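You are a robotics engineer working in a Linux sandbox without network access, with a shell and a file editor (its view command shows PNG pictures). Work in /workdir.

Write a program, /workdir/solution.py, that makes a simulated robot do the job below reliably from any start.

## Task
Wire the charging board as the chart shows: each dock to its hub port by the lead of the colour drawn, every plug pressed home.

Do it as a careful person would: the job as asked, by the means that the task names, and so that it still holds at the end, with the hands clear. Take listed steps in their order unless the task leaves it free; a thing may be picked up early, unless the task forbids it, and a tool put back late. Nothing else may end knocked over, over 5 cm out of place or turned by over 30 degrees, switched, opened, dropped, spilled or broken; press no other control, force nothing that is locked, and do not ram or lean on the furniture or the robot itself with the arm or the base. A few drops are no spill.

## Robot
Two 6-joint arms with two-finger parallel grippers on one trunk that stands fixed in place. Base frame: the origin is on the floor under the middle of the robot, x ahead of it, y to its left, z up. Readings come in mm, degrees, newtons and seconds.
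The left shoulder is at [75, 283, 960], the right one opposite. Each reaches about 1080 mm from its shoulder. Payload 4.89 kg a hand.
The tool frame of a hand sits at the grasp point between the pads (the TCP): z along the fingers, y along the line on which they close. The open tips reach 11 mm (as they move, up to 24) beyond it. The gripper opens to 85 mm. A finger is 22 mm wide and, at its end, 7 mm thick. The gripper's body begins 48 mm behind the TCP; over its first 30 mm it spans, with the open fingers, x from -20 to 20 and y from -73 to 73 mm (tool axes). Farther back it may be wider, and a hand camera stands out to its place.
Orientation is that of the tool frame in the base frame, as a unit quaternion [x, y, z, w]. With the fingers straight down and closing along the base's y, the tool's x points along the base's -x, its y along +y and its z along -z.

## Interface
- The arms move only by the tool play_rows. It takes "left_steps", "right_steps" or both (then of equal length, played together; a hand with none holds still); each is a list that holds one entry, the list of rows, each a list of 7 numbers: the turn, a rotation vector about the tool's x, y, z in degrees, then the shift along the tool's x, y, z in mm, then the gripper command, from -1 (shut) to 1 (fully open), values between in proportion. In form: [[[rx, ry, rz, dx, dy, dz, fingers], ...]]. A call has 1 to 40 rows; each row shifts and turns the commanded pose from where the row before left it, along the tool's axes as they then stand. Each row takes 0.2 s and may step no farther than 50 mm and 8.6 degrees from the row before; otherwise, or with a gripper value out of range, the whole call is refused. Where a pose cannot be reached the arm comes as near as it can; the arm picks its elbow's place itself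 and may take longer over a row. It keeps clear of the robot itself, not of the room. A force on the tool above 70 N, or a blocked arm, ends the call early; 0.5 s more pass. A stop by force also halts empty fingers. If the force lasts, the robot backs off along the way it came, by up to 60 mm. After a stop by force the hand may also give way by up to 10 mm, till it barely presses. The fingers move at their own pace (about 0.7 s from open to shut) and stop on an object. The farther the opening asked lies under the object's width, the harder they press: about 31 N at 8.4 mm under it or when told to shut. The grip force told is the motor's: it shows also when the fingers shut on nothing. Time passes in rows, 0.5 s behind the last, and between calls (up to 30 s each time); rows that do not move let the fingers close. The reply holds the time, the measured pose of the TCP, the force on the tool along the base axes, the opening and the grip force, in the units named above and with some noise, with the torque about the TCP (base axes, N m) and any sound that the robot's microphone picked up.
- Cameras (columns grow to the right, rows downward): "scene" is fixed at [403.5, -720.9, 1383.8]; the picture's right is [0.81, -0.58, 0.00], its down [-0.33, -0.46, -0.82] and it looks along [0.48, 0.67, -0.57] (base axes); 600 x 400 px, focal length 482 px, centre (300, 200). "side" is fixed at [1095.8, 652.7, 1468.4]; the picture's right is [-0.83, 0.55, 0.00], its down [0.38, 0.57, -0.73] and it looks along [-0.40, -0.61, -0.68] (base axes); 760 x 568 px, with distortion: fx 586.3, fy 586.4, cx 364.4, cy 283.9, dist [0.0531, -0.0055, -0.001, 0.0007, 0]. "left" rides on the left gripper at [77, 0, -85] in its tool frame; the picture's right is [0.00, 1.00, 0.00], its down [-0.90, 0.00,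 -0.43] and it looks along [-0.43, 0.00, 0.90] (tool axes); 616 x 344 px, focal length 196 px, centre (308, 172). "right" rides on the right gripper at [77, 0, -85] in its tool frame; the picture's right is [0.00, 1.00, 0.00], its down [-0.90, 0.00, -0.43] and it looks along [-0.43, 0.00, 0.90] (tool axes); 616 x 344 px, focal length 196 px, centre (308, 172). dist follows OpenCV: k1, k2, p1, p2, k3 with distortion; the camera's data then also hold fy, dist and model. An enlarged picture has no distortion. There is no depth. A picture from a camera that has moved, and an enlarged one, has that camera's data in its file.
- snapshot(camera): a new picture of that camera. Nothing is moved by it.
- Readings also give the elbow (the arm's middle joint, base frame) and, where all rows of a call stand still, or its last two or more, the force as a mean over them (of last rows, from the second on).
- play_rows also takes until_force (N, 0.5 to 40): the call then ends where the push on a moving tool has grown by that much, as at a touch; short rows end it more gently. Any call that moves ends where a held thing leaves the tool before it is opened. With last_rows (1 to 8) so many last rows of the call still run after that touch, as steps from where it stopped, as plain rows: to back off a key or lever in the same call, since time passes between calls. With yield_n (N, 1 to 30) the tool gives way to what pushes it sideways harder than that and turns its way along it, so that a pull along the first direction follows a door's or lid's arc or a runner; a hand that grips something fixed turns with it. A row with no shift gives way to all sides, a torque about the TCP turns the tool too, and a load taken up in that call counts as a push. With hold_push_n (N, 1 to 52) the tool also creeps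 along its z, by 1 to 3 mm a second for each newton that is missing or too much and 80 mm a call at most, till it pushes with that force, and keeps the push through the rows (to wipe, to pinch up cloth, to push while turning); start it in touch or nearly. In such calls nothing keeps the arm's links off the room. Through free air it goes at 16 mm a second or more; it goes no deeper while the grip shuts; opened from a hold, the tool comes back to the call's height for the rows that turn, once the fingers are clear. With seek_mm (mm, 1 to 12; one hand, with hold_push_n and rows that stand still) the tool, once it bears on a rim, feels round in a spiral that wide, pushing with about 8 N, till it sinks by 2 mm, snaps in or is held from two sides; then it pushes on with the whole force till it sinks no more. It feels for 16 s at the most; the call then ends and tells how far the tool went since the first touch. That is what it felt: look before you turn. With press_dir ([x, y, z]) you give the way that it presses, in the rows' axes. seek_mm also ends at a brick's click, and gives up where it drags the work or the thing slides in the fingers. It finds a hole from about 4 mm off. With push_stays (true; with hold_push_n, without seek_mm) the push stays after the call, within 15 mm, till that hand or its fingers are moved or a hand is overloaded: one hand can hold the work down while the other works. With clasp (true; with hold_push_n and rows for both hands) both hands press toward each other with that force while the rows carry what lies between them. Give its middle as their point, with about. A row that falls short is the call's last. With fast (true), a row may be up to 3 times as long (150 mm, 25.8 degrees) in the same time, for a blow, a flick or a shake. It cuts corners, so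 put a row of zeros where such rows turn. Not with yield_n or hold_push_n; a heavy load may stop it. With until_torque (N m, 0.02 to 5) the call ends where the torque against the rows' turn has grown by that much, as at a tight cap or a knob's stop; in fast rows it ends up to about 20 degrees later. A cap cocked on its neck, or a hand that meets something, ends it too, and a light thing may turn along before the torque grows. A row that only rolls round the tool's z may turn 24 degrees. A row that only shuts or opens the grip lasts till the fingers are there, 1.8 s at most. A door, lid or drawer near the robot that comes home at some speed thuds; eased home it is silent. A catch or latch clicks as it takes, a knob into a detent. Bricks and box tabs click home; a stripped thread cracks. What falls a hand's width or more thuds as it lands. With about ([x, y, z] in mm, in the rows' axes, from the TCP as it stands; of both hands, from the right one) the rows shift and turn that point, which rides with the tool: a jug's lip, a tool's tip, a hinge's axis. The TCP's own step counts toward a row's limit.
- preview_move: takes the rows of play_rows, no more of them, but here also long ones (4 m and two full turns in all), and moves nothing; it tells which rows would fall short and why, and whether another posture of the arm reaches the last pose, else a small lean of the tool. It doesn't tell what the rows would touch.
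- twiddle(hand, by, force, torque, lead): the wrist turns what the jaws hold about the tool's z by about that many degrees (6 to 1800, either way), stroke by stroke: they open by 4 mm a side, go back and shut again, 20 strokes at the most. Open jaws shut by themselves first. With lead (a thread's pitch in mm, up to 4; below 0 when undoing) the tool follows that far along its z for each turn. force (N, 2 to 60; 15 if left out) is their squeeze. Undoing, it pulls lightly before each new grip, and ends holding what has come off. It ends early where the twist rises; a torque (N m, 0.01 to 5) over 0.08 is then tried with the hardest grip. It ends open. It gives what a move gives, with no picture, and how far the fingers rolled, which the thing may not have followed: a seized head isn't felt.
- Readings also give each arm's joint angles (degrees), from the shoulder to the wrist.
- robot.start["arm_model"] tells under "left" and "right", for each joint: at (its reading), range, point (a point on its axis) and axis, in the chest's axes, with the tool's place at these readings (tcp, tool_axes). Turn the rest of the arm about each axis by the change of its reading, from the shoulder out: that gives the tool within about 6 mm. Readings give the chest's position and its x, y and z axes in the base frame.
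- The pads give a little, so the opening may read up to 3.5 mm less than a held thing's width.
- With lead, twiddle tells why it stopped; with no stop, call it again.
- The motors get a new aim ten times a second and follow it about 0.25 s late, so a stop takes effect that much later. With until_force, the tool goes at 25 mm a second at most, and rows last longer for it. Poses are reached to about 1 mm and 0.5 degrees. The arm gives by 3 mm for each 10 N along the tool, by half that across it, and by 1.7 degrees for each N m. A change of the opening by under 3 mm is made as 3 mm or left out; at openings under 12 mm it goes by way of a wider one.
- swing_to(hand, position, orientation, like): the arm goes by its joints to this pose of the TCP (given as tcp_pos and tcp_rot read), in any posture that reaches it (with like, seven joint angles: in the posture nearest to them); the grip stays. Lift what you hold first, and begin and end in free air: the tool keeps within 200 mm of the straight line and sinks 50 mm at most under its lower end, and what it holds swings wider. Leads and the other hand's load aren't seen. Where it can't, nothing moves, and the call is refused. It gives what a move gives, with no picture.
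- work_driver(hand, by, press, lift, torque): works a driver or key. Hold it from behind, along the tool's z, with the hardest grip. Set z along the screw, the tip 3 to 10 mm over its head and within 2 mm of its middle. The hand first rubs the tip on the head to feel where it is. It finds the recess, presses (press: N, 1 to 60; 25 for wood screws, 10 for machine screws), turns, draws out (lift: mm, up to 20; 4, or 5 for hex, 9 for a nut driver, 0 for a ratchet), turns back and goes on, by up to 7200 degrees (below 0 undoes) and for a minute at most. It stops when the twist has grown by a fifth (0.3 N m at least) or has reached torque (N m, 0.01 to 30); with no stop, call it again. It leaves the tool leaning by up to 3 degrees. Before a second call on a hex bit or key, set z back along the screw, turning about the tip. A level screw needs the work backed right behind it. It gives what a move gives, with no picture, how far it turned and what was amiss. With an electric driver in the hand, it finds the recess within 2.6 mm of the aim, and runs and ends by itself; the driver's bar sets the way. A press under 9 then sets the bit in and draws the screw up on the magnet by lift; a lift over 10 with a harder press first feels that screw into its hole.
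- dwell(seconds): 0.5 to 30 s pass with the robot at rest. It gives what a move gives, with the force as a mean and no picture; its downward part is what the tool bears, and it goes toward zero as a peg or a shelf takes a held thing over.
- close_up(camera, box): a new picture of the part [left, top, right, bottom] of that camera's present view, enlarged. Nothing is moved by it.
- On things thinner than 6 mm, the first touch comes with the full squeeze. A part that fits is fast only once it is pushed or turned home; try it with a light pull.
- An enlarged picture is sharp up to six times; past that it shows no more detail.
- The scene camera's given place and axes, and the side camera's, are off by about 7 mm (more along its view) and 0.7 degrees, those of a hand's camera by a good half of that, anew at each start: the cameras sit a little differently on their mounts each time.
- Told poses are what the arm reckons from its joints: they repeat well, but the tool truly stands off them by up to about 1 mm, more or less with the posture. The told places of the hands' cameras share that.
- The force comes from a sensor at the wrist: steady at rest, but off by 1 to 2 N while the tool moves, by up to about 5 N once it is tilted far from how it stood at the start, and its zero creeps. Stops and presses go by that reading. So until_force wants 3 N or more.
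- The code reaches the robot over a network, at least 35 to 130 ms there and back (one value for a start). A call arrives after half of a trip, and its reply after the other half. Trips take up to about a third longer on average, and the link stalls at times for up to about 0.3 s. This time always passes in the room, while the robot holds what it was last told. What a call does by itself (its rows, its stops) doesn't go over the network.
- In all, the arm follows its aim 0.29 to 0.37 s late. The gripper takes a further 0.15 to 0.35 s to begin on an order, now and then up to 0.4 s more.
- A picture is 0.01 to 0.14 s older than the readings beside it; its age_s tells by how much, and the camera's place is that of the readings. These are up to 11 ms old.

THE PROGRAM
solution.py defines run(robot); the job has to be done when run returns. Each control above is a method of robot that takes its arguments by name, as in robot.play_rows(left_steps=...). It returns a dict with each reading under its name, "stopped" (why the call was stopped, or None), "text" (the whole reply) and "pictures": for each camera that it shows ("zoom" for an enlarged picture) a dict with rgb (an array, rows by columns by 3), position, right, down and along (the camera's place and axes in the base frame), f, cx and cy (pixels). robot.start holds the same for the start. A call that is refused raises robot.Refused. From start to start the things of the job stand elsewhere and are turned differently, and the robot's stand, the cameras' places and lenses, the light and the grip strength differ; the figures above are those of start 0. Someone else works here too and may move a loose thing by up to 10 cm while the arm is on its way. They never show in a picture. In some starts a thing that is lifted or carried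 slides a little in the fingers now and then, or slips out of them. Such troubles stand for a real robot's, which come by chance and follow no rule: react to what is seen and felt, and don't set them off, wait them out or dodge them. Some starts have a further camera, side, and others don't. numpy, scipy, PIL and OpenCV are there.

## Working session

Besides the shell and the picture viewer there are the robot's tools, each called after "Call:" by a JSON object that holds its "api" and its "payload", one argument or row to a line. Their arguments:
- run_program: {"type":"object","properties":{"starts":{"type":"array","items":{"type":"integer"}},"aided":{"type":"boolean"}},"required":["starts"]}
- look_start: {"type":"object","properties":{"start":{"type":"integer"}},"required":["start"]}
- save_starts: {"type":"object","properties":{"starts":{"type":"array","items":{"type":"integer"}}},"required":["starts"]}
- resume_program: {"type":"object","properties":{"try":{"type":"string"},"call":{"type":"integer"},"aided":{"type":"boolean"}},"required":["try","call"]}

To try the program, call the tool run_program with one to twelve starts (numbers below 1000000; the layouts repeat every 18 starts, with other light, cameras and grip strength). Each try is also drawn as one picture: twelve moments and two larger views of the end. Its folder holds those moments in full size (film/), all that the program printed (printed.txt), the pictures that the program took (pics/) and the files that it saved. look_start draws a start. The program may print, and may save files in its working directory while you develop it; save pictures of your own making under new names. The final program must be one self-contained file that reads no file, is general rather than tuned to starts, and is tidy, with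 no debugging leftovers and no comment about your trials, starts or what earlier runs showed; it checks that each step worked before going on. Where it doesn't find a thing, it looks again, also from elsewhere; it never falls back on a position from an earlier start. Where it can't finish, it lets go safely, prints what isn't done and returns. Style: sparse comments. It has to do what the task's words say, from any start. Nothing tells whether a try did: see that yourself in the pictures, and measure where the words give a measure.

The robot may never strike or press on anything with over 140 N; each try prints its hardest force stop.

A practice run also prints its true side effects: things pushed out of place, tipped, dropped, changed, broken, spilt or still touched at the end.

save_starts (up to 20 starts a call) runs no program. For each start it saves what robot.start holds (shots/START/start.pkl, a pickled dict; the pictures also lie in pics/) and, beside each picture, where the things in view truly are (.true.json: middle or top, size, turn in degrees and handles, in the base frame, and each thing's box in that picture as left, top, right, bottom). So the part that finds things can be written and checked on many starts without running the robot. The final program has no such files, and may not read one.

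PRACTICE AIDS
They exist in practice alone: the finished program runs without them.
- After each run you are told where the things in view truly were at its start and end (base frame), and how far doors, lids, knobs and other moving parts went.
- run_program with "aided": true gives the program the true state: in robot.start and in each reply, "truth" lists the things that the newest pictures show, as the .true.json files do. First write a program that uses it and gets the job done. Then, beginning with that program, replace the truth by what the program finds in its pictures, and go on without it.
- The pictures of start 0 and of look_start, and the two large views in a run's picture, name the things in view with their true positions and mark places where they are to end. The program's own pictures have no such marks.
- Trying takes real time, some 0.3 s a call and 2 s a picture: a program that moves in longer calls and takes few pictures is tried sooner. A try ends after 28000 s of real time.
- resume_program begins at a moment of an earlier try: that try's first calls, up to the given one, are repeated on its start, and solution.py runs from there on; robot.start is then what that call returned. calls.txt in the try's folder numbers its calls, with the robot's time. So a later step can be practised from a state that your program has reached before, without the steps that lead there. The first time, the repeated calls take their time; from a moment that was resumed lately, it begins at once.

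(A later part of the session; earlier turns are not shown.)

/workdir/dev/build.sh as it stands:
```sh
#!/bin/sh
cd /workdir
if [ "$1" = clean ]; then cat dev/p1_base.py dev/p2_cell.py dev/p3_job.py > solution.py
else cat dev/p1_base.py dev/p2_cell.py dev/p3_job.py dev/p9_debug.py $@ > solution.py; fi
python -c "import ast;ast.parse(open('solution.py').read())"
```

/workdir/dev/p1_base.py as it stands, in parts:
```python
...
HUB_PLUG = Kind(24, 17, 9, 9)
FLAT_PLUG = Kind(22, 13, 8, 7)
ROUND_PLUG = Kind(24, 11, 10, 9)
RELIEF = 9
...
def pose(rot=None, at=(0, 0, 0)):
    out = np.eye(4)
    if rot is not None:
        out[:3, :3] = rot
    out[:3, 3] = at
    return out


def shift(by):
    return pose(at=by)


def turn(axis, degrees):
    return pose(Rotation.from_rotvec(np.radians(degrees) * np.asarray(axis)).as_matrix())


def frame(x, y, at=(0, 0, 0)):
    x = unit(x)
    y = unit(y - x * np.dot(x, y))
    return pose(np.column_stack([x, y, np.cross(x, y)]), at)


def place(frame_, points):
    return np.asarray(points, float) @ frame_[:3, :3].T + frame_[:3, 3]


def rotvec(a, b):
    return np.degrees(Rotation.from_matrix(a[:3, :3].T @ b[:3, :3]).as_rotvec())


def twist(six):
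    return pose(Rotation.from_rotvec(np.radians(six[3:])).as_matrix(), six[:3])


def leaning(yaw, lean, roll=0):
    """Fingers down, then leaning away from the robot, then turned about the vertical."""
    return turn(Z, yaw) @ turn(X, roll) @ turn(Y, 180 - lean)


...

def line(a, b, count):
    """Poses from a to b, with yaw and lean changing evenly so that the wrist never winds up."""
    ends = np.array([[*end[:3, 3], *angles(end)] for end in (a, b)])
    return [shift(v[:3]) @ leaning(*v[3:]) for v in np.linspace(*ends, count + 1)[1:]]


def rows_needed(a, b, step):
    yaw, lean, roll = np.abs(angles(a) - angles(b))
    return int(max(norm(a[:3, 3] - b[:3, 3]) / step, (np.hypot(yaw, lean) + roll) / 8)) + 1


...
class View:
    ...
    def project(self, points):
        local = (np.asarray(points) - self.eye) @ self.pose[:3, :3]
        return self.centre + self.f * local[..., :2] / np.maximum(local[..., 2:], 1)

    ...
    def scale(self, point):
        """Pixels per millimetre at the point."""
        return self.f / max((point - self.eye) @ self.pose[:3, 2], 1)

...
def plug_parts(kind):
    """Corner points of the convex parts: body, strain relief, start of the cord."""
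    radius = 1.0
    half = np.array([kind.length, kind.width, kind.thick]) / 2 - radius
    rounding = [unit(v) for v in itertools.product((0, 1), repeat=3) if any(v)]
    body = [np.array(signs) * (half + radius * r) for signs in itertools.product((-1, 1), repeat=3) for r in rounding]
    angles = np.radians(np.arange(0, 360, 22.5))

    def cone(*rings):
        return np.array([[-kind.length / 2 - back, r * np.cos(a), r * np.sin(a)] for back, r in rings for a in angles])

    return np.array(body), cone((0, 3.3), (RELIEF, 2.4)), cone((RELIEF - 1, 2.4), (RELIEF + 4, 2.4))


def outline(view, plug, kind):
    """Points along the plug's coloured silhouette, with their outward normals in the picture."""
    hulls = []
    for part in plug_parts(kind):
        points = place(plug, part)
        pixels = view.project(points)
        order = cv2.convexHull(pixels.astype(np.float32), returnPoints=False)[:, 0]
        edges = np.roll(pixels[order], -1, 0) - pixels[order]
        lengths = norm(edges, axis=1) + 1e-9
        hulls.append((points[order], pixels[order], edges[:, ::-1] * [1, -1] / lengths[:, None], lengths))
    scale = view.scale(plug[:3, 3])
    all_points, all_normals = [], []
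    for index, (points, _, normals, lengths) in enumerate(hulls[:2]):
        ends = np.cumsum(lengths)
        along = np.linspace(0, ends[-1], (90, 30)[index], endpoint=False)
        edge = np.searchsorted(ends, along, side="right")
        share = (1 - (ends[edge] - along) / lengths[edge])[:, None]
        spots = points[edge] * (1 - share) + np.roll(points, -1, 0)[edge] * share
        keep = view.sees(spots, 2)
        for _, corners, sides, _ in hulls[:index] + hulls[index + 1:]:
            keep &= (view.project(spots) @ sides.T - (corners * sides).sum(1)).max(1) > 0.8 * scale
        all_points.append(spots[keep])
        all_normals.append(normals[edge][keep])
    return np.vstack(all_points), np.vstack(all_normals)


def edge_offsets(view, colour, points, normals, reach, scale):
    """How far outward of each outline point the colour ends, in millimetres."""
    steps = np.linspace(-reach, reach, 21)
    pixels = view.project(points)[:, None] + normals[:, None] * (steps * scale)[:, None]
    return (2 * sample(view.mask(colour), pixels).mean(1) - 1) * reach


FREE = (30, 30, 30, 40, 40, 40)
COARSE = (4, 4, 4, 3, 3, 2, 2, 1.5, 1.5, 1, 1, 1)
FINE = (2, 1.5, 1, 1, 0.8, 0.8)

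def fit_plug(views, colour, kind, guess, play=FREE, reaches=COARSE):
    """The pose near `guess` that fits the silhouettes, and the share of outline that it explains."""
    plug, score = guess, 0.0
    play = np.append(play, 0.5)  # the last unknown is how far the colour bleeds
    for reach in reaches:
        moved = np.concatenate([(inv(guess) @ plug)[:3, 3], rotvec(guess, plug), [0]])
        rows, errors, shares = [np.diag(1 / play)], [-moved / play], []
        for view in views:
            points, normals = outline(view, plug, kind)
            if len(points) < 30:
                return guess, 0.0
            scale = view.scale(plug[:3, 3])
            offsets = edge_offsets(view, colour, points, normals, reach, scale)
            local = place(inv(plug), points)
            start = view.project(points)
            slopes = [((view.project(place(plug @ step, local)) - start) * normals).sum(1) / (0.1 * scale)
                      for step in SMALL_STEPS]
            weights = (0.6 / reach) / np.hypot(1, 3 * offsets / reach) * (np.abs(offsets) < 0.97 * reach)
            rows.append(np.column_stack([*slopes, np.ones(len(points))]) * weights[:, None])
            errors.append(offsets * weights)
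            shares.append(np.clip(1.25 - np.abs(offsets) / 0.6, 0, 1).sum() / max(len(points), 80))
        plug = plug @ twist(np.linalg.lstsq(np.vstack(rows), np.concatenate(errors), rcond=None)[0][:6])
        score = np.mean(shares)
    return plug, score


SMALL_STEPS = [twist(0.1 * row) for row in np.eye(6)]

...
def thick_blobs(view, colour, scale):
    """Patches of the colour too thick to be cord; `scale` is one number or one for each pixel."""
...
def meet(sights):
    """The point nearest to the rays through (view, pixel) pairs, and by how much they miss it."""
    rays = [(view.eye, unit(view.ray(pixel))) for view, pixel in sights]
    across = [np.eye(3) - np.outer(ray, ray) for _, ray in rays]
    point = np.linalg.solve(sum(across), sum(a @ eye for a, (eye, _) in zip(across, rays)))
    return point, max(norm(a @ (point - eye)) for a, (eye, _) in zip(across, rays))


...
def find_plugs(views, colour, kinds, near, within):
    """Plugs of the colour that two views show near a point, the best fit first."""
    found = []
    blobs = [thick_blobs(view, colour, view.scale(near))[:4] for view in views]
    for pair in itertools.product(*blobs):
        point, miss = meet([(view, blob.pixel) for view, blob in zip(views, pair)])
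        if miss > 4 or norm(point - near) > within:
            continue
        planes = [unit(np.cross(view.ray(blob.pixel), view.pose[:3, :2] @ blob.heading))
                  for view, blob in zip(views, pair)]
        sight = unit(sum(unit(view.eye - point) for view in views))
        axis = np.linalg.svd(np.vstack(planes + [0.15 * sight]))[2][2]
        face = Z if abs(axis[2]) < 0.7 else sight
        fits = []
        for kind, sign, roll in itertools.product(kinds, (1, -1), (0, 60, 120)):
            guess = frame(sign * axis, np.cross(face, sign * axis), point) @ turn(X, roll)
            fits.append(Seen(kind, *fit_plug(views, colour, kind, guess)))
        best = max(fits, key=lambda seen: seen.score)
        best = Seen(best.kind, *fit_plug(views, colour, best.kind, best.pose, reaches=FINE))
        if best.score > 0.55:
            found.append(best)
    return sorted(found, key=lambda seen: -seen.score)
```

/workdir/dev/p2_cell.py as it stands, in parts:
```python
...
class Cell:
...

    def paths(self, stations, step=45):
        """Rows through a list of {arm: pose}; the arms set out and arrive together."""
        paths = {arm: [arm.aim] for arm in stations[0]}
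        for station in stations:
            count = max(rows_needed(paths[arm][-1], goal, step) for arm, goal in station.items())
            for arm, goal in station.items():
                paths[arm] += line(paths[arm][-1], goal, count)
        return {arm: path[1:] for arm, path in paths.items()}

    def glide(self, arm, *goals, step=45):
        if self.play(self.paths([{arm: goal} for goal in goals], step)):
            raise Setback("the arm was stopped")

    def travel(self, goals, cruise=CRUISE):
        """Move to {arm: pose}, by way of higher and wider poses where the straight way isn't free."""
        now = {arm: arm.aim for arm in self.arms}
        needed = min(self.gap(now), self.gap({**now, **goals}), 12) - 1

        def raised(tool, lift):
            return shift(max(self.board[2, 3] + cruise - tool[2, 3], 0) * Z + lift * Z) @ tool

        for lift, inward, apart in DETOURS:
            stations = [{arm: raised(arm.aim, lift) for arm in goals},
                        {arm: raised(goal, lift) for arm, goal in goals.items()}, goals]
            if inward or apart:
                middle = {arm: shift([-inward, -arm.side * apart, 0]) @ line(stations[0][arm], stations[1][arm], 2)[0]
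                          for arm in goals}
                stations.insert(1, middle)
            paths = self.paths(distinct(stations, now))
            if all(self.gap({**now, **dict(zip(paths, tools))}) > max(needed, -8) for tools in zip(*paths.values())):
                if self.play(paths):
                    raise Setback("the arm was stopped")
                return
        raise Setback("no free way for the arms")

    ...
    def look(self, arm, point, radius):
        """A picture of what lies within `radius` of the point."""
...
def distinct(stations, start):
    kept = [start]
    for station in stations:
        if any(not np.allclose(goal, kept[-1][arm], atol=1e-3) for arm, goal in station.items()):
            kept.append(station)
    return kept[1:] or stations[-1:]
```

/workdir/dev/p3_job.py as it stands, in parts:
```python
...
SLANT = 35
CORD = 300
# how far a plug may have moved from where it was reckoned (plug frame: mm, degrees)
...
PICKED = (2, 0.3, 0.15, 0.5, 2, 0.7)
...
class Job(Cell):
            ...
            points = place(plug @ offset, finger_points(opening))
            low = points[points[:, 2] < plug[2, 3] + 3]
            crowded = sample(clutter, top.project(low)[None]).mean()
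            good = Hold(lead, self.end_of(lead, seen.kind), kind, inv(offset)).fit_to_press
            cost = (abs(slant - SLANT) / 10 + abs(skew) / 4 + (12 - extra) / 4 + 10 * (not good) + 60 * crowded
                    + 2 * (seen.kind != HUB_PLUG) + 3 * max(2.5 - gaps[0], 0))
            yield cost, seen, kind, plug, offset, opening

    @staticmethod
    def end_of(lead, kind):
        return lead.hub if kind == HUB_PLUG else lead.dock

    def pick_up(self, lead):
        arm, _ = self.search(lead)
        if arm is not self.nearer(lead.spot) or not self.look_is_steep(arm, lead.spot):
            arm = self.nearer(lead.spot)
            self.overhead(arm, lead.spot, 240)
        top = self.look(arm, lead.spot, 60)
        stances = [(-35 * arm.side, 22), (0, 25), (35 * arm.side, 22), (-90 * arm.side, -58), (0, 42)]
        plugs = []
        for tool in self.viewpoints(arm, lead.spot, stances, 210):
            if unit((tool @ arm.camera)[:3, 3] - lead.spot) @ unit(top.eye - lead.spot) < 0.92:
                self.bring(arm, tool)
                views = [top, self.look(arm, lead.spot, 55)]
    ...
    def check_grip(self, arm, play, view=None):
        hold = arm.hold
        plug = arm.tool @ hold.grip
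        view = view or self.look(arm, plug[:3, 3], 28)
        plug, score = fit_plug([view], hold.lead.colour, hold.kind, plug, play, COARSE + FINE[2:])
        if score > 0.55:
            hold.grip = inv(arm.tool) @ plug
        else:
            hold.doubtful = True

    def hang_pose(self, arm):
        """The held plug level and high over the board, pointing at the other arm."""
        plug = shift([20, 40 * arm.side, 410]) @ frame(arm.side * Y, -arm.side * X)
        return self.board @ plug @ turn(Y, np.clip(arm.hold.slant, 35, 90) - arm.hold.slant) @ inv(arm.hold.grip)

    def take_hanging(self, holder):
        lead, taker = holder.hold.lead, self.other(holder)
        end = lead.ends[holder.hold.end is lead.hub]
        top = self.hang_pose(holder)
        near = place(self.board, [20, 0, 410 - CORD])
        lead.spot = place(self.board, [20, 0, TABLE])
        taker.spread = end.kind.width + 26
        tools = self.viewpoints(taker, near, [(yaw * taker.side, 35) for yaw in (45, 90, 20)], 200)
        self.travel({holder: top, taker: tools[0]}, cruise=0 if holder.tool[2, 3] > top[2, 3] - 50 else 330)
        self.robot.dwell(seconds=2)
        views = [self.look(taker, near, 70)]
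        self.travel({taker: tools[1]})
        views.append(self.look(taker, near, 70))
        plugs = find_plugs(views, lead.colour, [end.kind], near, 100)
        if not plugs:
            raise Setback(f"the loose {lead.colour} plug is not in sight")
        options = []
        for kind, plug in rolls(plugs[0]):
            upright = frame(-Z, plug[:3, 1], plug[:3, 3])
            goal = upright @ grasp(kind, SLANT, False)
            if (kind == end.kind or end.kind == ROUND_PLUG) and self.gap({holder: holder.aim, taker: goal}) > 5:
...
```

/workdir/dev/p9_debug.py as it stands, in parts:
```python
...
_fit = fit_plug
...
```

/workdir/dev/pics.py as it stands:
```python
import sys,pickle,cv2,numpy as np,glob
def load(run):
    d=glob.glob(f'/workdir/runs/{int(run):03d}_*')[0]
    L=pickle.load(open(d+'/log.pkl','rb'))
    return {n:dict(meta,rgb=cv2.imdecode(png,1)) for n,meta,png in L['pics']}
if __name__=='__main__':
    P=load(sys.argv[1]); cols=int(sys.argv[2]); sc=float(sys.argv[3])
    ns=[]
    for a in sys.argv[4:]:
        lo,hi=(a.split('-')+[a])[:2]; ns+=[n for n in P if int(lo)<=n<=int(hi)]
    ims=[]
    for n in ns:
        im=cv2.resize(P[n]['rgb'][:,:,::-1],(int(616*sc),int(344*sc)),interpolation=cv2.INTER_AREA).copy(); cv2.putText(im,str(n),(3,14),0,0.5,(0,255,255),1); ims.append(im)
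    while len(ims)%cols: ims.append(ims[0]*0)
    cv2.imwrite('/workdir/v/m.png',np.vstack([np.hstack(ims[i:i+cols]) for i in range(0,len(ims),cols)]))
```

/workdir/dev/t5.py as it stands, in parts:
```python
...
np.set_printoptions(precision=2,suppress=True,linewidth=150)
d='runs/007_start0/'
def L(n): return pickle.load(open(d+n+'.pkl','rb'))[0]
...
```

View /workdir/v/m.png

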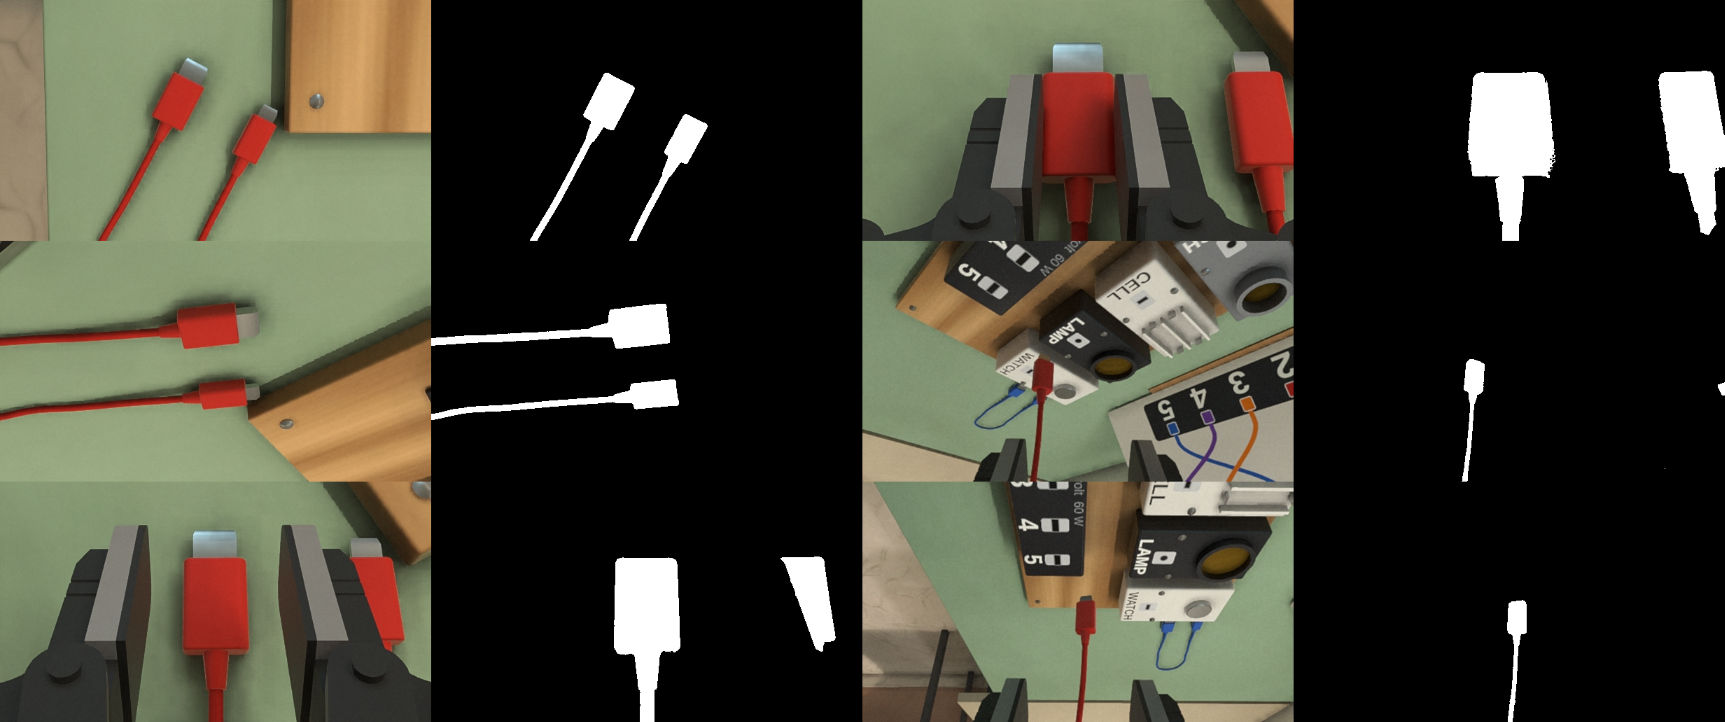

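```bash
cd /workdir; cat > dev/h.py <<'E'
import sys,pickle,time
sys.path.insert(0,'/workdir/dev')
from pics import load
exec(open('/workdir/dev/p1_base.py').read()+open('/workdir/dev/p2_cell.py').read()+open('/workdir/dev/p3_job.py').read())
np.set_printoptions(precision=2,suppress=True,linewidth=150)
def six(T): return np.concatenate([T[:3, 3], Rotation.from_matrix(T[:3, :3]).as_euler('xyz', degrees=True)])
def draw(v,plug,kind,r=30,out=400):
    c=v.project(plug[:3,3]); k=out/(2*r*v.scale(plug[:3,3]))
    M=np.array([[k,0,out/2-k*c[0]],[0,k,out/2-k*c[1]]])
    im=cv2.warpAffine((v.rgb*255).astype(np.uint8),M,(out,out),flags=cv2.INTER_CUBIC)
    pts,_=outline(v,plug,kind)
    for p in v.project(pts): cv2.circle(im,tuple(int(x) for x in np.round(M@[*p,1])),1,(255,255,0),-1)
    return im[:,:,::-1]
def fixes(run):
    import glob,re
    t=open(glob.glob(f'/workdir/runs/{int(run):03d}_*')[0]+'/printed.txt').read(); F={};B={}
    for m in re.finditer(r'calib (\w+) \[(.*?)\] \[(.*?)\]',t):
        for D,g in((B,2),(F,3)):
            x=np.array(m.group(g).split(),float); D[m.group(1)]=pose(Rotation.from_euler('xyz',x[3:],degrees=True).as_matrix(),x[:3])
    return F,B
E
cat > dev/t8.py <<'E'
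exec(open('dev/h.py').read())
P=load(8); F,B=fixes(8)
vs=[View(P[n],F['left']) for n in (41,43)]
near=np.array([784,-10,894.])
bl=[thick_blobs(v,'red',v.scale(near)) for v in vs]; print(bl)
pt,miss=meet([(v,b[0].pixel) for v,b in zip(vs,bl)]); print(pt,miss)
ims=[]
for roll in (0,60,120):
    g=frame(-Z,X,pt)@turn(X,roll)
    p,s=fit_plug(vs,'red',FLAT_PLUG,g); print(six(p),p[:3,0],p[:3,1],s); ims.append(np.vstack([draw(v,p,FLAT_PLUG) for v in vs]))
print(find_plugs(vs,'red',[FLAT_PLUG],near,100))
vs=[View(P[n],F['right']) for n in (25,27)]
for kind in (FLAT_PLUG,):
  for roll in (0,60):
    g=shift([704,-225,744])@turn(Z,63)@turn(X,roll)
    p,s=fit_plug(vs,'red',kind,g); print(six(p),s); ims.append(np.vstack([draw(v,p,kind) for v in vs]))
cv2.imwrite('v/m.png',np.hstack(ims))
E
python dev/t8.py
```

```text
[[Blob(pixel=array([273.46, 189.44]), heading=array([-0.04,  1.  ]), girth=np.float64(5.587323366750264))], [Blob(pixel=array([319.99, 194.39]), heading=array([-0.03,  1.  ]), girth=np.float64(5.571412295511259))]]
[787.9  -36.47 887.72] 0.27512191694055066
[787.95 -36.15 887.02 162.6   85.08  78.14] [ 0.02  0.08 -1.  ] [1.   0.1  0.03] 0.45247054
[ 787.97  -36.8   889.22   49.35   87.78 -107.36] [-0.01 -0.04 -1.  ] [ 0.4  -0.92  0.03] 0.29242793
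[787.5  -35.8  886.98 -43.07  84.25  94.49] [-0.01  0.1  -0.99] [-0.68 -0.73 -0.07] 0.31919378
[]
[ 705.2  -223.09  744.08    7.68    0.5    62.28] 0.73810875
[ 704.39 -222.96  744.4    67.12    1.02   64.38] 0.421665
```

View /workdir/v/m.png

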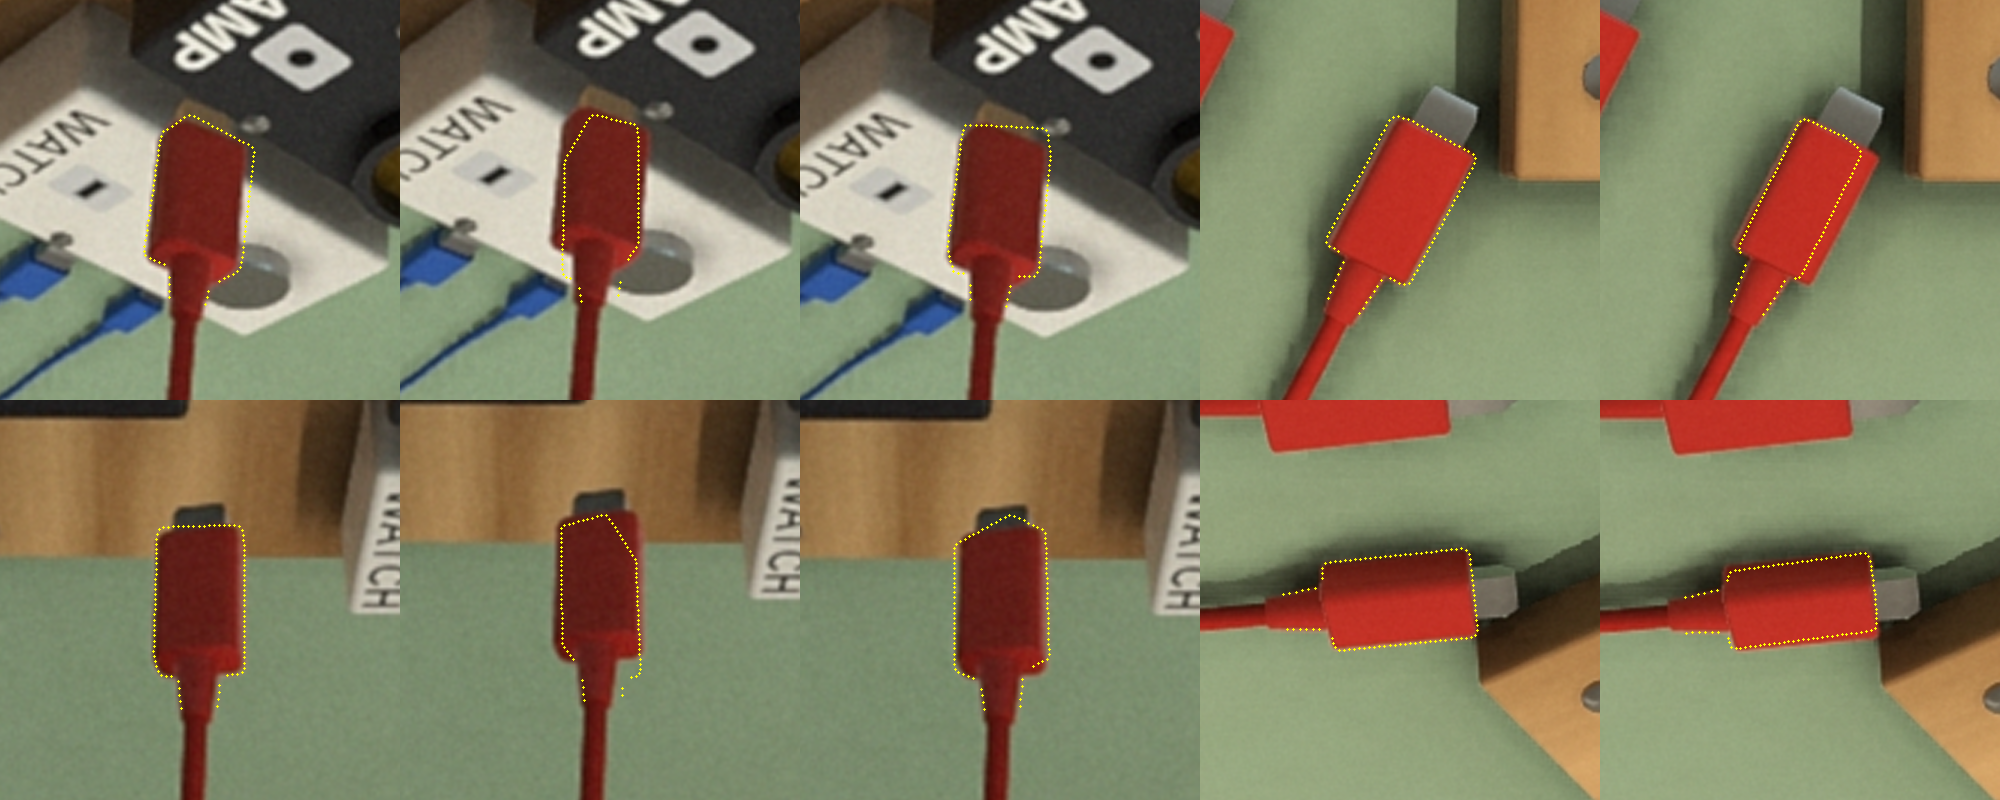

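```bash
cd /workdir; cat > dev/t9.py <<'E'
exec(open('dev/h.py').read())
P=load(8); F,B=fixes(8)
def L(n): return pickle.load(open('runs/007_start0/'+n+'.pkl','rb'))[0]
PAR=[0,0,0,0,0]
def plug_parts(kind):
    rc,re,r0,r1,dl=PAR
    L_=kind.length/2+dl/2
    body=[]
    for sx,sy,sz in itertools.product((-1,1),repeat=3):
        for a in np.radians(np.linspace(0,90,5)):
            for back,inn in ((re,0),(0,re)):
                body.append([sx*(L_-back),sy*(kind.width/2-rc+(rc-inn)*np.cos(a)),sz*(kind.thick/2-rc+(rc-inn)*np.sin(a))])
    angles = np.radians(np.arange(0, 360, 22.5))
    def cone(*rings):
        return np.array([[-L_ - back, r * np.cos(a), r * np.sin(a)] for back, r in rings for a in angles])
    return np.array(body), cone((0, r0), (RELIEF, r1)), cone((RELIEF - 1, 2.4), (RELIEF + 4, 2.4))
R=lambda p:View(p,F['right']); Lf=lambda p:View(p,F['left'])
sets={FLAT_PLUG:[([R(L('p1')),R(L('p3'))],shift([705,-223,744])@turn(Z,63),'red'),([R(P[25]),R(P[27])],shift([705,-223,744])@turn(Z,63),'red'),([Lf(P[41]),Lf(P[43])],frame(-Z,[1,.2,0],[788,-36,887]),'red')],
HUB_PLUG:[([R(L('p0')),R(L('p2'))],shift([667,-205,744.5])@turn(Z,63),'red'),([R(P[29]),R(P[27])],shift([667,-205,744.5])@turn(Z,63),'red')],
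ROUND_PLUG:[([Lf(L('p4')),Lf(L('p5'))],shift([706,165,745])@turn(Z,-108),'green')]}
from scipy.optimize import minimize
ims=[]
for kind,S in sets.items():
    def cost(x,show=False):
        PAR[:]=[np.clip(x[0],0.3,kind.thick/2),0.5,*x[1:]]; tot=0
        for vs,g,c in S:
            p,s=fit_plug(vs,c,kind,g,reaches=(2,2,1.5,1,1,1))
            e=[]
            for v in vs:
                pts,nr=outline(v,p,kind); e.append(edge_offsets(v,c,pts,nr,1.5,v.scale(p[:3,3])))
            e=np.concatenate(e); tot+=np.abs(e-np.median(e)).mean()
            if show: print('  ',six(p),s,'bleed',np.median(e),np.abs(e-np.median(e)).mean()); ims.append(np.vstack([draw(v,p,kind,22,320) for v in vs]))
        return tot
    x0=np.array([2.5,3,2.3,0]); r=minimize(cost,x0,method='Nelder-Mead',options=dict(maxfev=120,initial_simplex=np.vstack([x0,x0+np.diag([1,.4,.4,.5])])))
    print(kind,r.x); cost(r.x,True)
cv2.imwrite('v/m.png',np.hstack(ims))
E
python dev/t9.py
```

```text
Kind(length=22, width=13, thick=8, metal=7) [ 3.26  3.25  2.25 -0.04]
   [ 705.3  -222.96  744.28  -10.29    0.38   62.12] 0.96790385 bleed 0.014508873 0.08047496
   [ 705.3  -223.28  743.83  -12.65    1.17   61.68] 0.9688499 bleed 0.053571403 0.09440306
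   [787.82 -36.36 887.01 134.86  87.21  60.61] 0.7901434 bleed -0.25892857 0.13067745
Kind(length=24, width=17, thick=9, metal=9) [ 2.11  3.47  2.33 -0.13]
   [ 667.48 -204.52  744.59    1.89    0.2    62.87] 0.9839752 bleed -0.075892836 0.059817374
   [ 667.43 -204.89  744.29    4.09   -0.36   62.83] 0.9384687 bleed -0.11607143 0.09181213
Kind(length=24, width=11, thick=10, metal=9) [2.42 3.37 2.36 0.07]
   [ 705.18  165.26  744.16    1.78    0.06 -108.14] 0.92649 bleed -0.07979907 0.13091518
```

View /workdir/v/m.png

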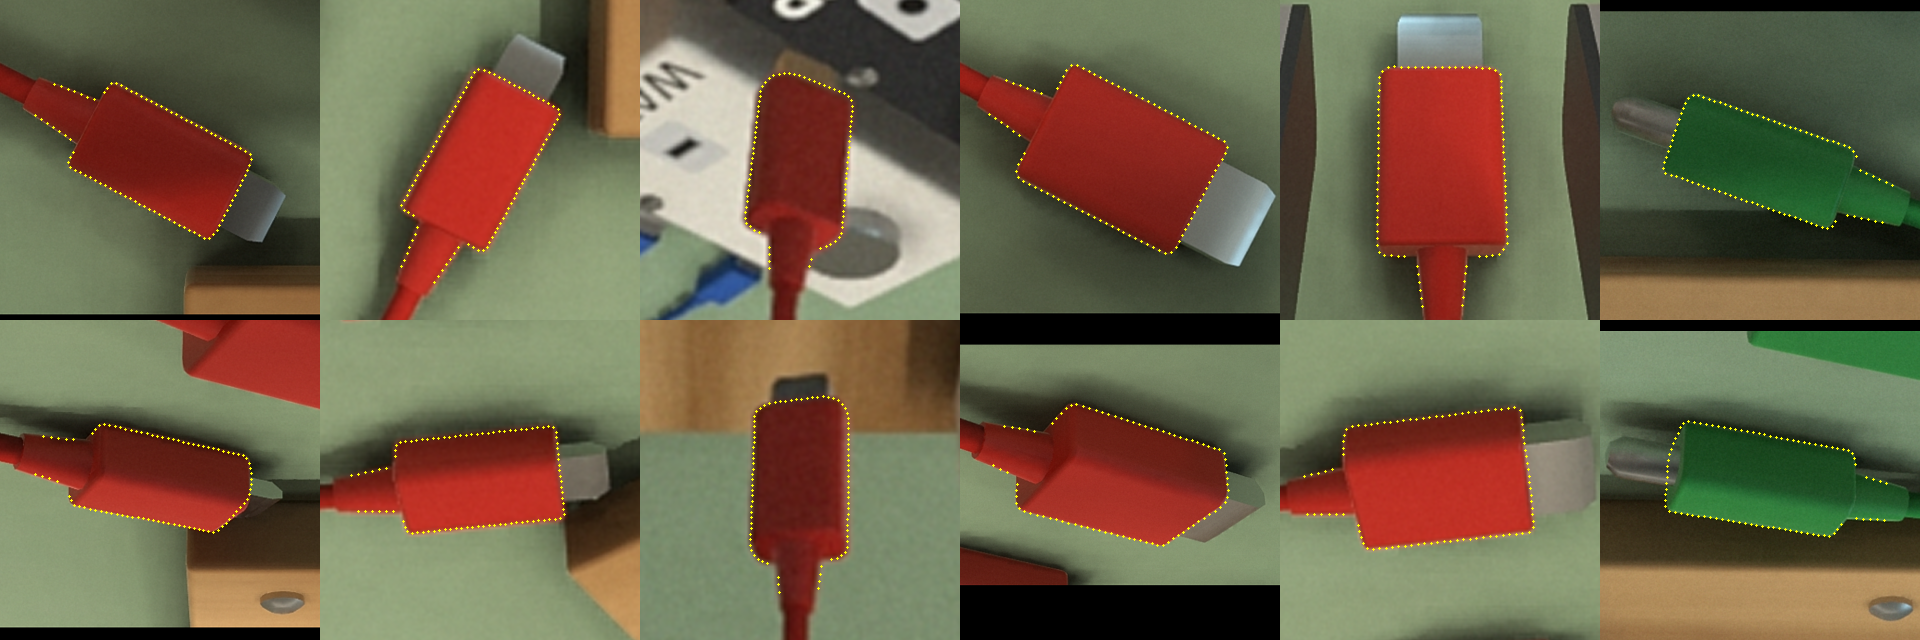

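```bash
cd /workdir; python - <<'E'
s=open('dev/p1_base.py').read()
i=s.index("    radius = 1.0\n"); j=s.index("def outline")
s=s[:i]+'''    radius = 2.5
    around = np.radians(np.arange(0, 360, 22.5) + 11.25)
    ring = np.column_stack([0 * around, np.cos(around), np.sin(around)])
    core = np.sign(ring) * [0, kind.width / 2 - radius, kind.thick / 2 - radius]
    body = [core + (radius - bevel) * ring + sign * (kind.length / 2 - 0.5 + bevel) * X
            for sign in (-1, 1) for bevel in (0, 0.5)]

    def cone(*rings):
        return np.vstack([r * ring - (kind.length / 2 + back) * X for back, r in rings])

    return np.vstack(body), cone((0, 3.35), (RELIEF, 2.35)), cone((RELIEF - 1, 2.35), (RELIEF + 4, 2.35))


'''+s[j:]
i=s.index("def fit_plug"); j=s.index("SMALL_STEPS = ")
s=s[:i]+'''def fit_plug(views, colour, kind, guess, play=FREE, reaches=COARSE, held=False):
    """The pose near `guess` that fits the silhouettes, and the share of outline that it explains."""
    plug, score = guess, 0.0
    play = np.append(play, 0.4)  # the last unknown is how far the colour bleeds
    for reach in reaches:
        moved = np.concatenate([(inv(guess) @ plug)[:3, 3], rotvec(guess, plug), [0]])
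        rows, errors, shares = [np.diag(1 / play)], [-moved / play], []
        for view in views:
            points, normals = outline(view, plug, kind)
            local = place(inv(plug), points)
            if held:  # the pads mirror the plug's colour along its sides
                keep = (np.abs(local[:, 1]) < kind.width / 2 - 1.2)
                points, normals, local = points[keep], normals[keep], local[keep]
            if len(points) < 20:
                return guess, 0.0
            scale = view.scale(plug[:3, 3])
            offsets = edge_offsets(view, colour, points, normals, reach, scale)
            start = view.project(points)
            slopes = [((view.project(place(plug @ step, local)) - start) * normals).sum(1) / (0.1 * scale)
                      for step in SMALL_STEPS]
            weights = (0.8 / reach) / np.hypot(1, 3 * offsets / reach) * (np.abs(offsets) < 0.97 * reach)
            rows.append(np.column_stack([*slopes, np.ones(len(points))]) * weights[:, None])
            errors.append(offsets * weights)
            misfit = np.abs(offsets - np.clip(np.median(offsets), -0.3, 0.3))
            shares.append(np.clip(1.25 - misfit / 0.5, 0, 1).sum() / max(len(points), 30 if held else 80))
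        plug = plug @ twist(np.linalg.lstsq(np.vstack(rows), np.concatenate(errors), rcond=None)[0][:6])
        score = np.mean(shares)
    return plug, score


'''+s[j:]
s=s.replace('''def line(a, b, count):
    """Poses from a to b, with yaw and lean changing evenly so that the wrist never winds up."""
    ends = np.array([[*end[:3, 3], *angles(end)] for end in (a, b)])
    return [shift(v[:3]) @ leaning(*v[3:]) for v in np.linspace(*ends, count + 1)[1:]]
''','''def track(stations, counts, ease=1):
    """Poses through the stations, with yaw and lean changing evenly so that the wrist never winds up."""
    points = [[*station[:3, 3], *angles(station)] for station in stations]
    legs = [np.linspace(a, b, count + 1)[1:] for a, b, count in zip(points, points[1:], counts)]
    rows = np.vstack([*points[:1] * (ease - 1), *legs, *points[-1:] * (ease - 1)])
    rows = [rows[i:i + ease].mean(0) for i in range(len(rows) - ease + 1)]
    return [shift(row[:3]) @ leaning(*row[3:]) for row in rows]
''')
s=s.replace('''        best = max(fits, key=lambda seen: seen.score)
''','''        best = max(fits, key=lambda seen: seen.score + 0.1 * seen.pose[2, 2] ** 2)
''')
open('dev/p1_base.py','w').write(s)
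s=open('dev/p2_cell.py').read()
i=s.index("    def paths(self"); j=s.index("    def glide")
s=s[:i]+'''    @staticmethod
    def paths(stations, step=45, ease=1):
        """Rows through a list of {arm: pose}; the arms set out and arrive together."""
        ways = {arm: [arm.aim] + [station[arm] for station in stations] for arm in stations[0]}
        counts = np.max([[rows_needed(a, b, step) for a, b in zip(way, way[1:])] for way in ways.values()], axis=0)
        return {arm: track(way, counts, ease) for arm, way in ways.items()}

'''+s[j:]
s=s.replace("line(stations[0][arm], stations[1][arm], 2)[0]","track([stations[0][arm], stations[1][arm]], [2])[0]")
s=s.replace("paths = self.paths(distinct(stations, now))","paths = self.paths(distinct(stations, now), ease=5 if any(arm.hold for arm in goals) else 1)")
open('dev/p2_cell.py','w').write(s)
s=open('dev/p3_job.py').read()
s=s.replace("COARSE + FINE[2:])","COARSE + FINE[2:], held=True)")
s=s.replace("shift([20, 40 * arm.side, 410])","shift([20, 65 * arm.side, 410])").replace("CORD = 300","CORD = 307").replace("seconds=2)","seconds=2.5)")
s=s.replace("self.look(taker, near, 70)]","self.look(taker, near, 55)]").replace("self.look(taker, near, 70))","self.look(taker, near, 55))")
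open('dev/p3_job.py','w').write(s)
s=open('dev/p9_debug.py').read()
s=s.replace("reaches=COARSE):\n    r = _fit(views, colour, kind, guess, play, reaches)","reaches=COARSE, held=False):\n    r = _fit(views, colour, kind, guess, play, reaches, held)")
open('dev/p9_debug.py','w').write(s)
E
cat > dev/t8.py <<'E'
exec(open('dev/h.py').read())
P=load(8); F,B=fixes(8)
for ns,h,near,kinds in (((41,43),'left',[784,-10,894.],[FLAT_PLUG]),((36,38),'left',[784,-10,894.],[FLAT_PLUG]),((25,27),'right',[690,-210,744.],[FLAT_PLUG,HUB_PLUG])):
    for p in find_plugs([View(P[n],F[h]) for n in ns],'red',kinds,np.array(near),100): print(ns,p.kind,six(p.pose),p.pose[:3,1],p.score)
g=shift([667.4,-204.8,744.3])@turn(Z,62.7)
p,s=fit_plug([View(P[33],F['right'])],'red',HUB_PLUG,g,PICKED,COARSE+FINE[2:],True); print(six(p),s)
E
python dev/t8.py; dev/build.sh
```

```text
(41, 43) Kind(length=22, width=13, thick=8, metal=7) [787.8  -36.29 887.   -35.66  86.8   70.2 ] [-0.96 -0.27 -0.03] 0.85687953
(36, 38) Kind(length=22, width=13, thick=8, metal=7) [788.18 -48.22 884.07 -72.53  88.92  32.88] [-0.96 -0.27 -0.02] 0.69933623
(25, 27) Kind(length=22, width=13, thick=8, metal=7) [ 705.27 -223.19  743.92   -4.31    0.86   61.86] [-0.88  0.47 -0.08] 0.9614874
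(25, 27) Kind(length=24, width=17, thick=9, metal=9) [ 667.26 -204.81  744.49    2.39    0.35   62.61] [-0.89  0.46  0.04] 0.960498
(25, 27) Kind(length=24, width=17, thick=9, metal=9) [ 667.94 -203.42  784.46   51.23   -1.92   62.08] [-0.57  0.27  0.78] 0.63824964
[ 667.45 -204.76  744.3    -0.      0.     62.74] 0.7659141
```

Call:
{"api": "run_program", "payload": {
  "starts": [0],
  "aided": true
}}

```text
start 0: the program ran to its end; ended at 134 s after 73 calls; force stops 0; side effects: cb red lead a is still touched; picture: runs/009_start0/film.png
truly, at the start (base frame, mm): red lead middle [642.0, -300.0, 742.0]; red plug middle [667.0, -205.0, 744.0], turned -27.0 degrees; red plug middle [704.0, -225.0, 744.0], turned -27.0 degrees; green lead middle [716.0, 262.0, 742.0]; green plug middle [666.0, 178.0, 744.0], turned 162.0 degrees; green plug middle [706.0, 165.0, 745.0], turned 162.0 degrees; blue lead middle [949.0, -366.0, 742.0]; blue plug middle [918.0, -273.0, 744.0], turned 6.0 degrees; blue plug middle [960.0, -270.0, 744.0], turned 6.0 degrees; orange lead middle [941.0, 329.0, 742.0]; orange plug middle [948.0, 231.0, 744.0], turned -163.0 degrees; orange plug middle [989.0, 243.0, 745.0], turned -163.0 degrees; purple lead middle [851.0, 318.0, 742.0]; purple plug middle [791.0, 241.0, 744.0], turned 155.0 degrees; purple plug middle [829.0, 224.0, 744.0], turned 155.0 degrees
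truly, at the end (base frame, mm): red lead middle [852.0, 63.0, 863.0]; red plug middle [764.0, 33.0, 820.0], turned 90.0 degrees; red plug middle [865.0, 150.0, 796.0], turned -91.0 degrees; green lead middle [716.0, 262.0, 742.0]; green plug middle [666.0, 178.0, 744.0], turned 162.0 degrees; green plug middle [706.0, 165.0, 745.0], turned 162.0 degrees; blue lead middle [949.0, -366.0, 742.0]; blue plug middle [918.0, -273.0, 744.0], turned 6.0 degrees; blue plug middle [960.0, -270.0, 744.0], turned 6.0 degrees; orange lead middle [941.0, 329.0, 742.0]; orange plug middle [948.0, 231.0, 744.0], turned -163.0 degrees; orange plug middle [989.0, 243.0, 745.0], turned -163.0 degrees; purple lead middle [851.0, 318.0, 742.0]; purple plug middle [791.0, 241.0, 744.0], turned 155.0 degrees; purple plug middle [829.0, 224.0, 744.0], turned 155.0 degrees
9, -2.21, 61.95]), array([0.47, 0.88, 0.04]), 0.63)] [(17.0, [667.0, -205.0, 744.0], -27.0, 90), (13.0, [704.0, -225.0, 744.0], -27.0, 90)]
[29 65s]   fit red 17 moved [-0.13 -0.2  -0.01  0.01 -0.01 -0.07] score 0.93
[34 71s]   push 4 True tool [ 659.3 -219.9  762.6] err [0.2  1.02 0.  ] F [0.9, -0.4, 2.5] 
[36 72s]   fit red 17 moved [-0.05 -0.12 -0.    0.    0.    0.18] score 0.71
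[36 72s]    right open 16.8 grip [-5.44  0.12 24.92] slant 34.8 front 8.6 fit True
[36 72s] == take_hanging right red
[41 84s] find_plugs [(13, array([788.46, -13.66, 884.54]), array([-86.  ,  88.49,  21.37]), array([ 0.02,  0.01, -1.  ]), 0.77)] [(17.0, [783.0, 55.0, 1194.0], 0.0, 96), (13.0, [789.0, -12.0, 886.0], -168.0, 2)]
[43 85s]   fit red 13 moved [-0.03 -0.26 -0.44  1.06 -0.12 -0.32] score 0.98
[46 88s]   fit red 13 moved [-0.    0.15 -0.81 -0.    0.01 -0.2 ] score 0.76
[46 88s]    left open 12.9 grip [ 2.55 -0.15 19.12] slant 35.2 front 8.9 fit True
[46 88s] == plug_in left red
[48 94s]   fit red 13 moved [ 0.12 -0.01  0.05 -0.   -0.07  0.01] score 0.53
[48 94s]    left open 12.9 grip [ 2.55 -0.15 19.12] slant 35.2 front 8.9 fit False
[48 94s] == let_hang left red
[51 102s] == take_hanging right red
[56 109s] find_plugs [(13, array([785.78,  -7.19, 886.3 ]), array([ 108.79,   80.29, -149.85]), array([-0.15, -0.08, -0.99]), 0.84)] [(17.0, [783.0, 55.0, 1194.0], 0.0, 96), (13.0, [786.0, -8.0, 887.0], -175.0, 10)]
[58 111s]   fit red 13 moved [ 0.01  0.36 -0.35  0.67  0.11 -0.32] score 0.98
[61 113s]   fit red 13 moved [ 0.    0.13 -0.46  0.    0.12 -0.19] score 0.65
[61 113s]    left open 13.2 grip [ 2.33 -0.13 18.34] slant 31.2 front 9.3 fit True
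[61 113s] == plug_in left red
[63 119s]   fit red 13 moved [ 0.08 -0.12  0.02  0.    0.    0.15] score 0.60
[63 119s]    left open 13.2 grip [ 2.39 -0.   18.4 ] slant 31.2 front 9.3 fit True
[63 119s]   socket [101. 160.   0.] off [0.39 0.33 0.  ] score 0.96
[68 125s]   push 11 True tool [856.5 150.2 815.5] err [-0.83  0.25  0.  ] F [-0.3, -2.4, 1.3] tip [-0.66 -0.19 -3.17]
[69 127s]    ~ heard: snap
[69 127s]   push 24 True tool [856.7 150.1 811.3] err [-0.63  0.15  0.  ] F [-0.6, -2.2, 3.3] tip [-0.24 -0.29 -7.32]
[71 130s] == plug_in right red
[73 134s]   fit red 17 moved [ 0.  0. -0. -0.  0. -0.] score 0.00
[73 134s]    right open 16.8 grip [-5.44  0.12 24.92] slant 34.8 front 8.6 fit False
[73 134s] !! setback unplug
unplug
[73 134s] !! setback unplug
unplug
[73 134s] !! setback unplug
unplug
[73 134s] END pics 27 cpu 21
```

```bash
cd /workdir; python dev/pics.py 9 3 1 36-73
```

```text
(no output)
```

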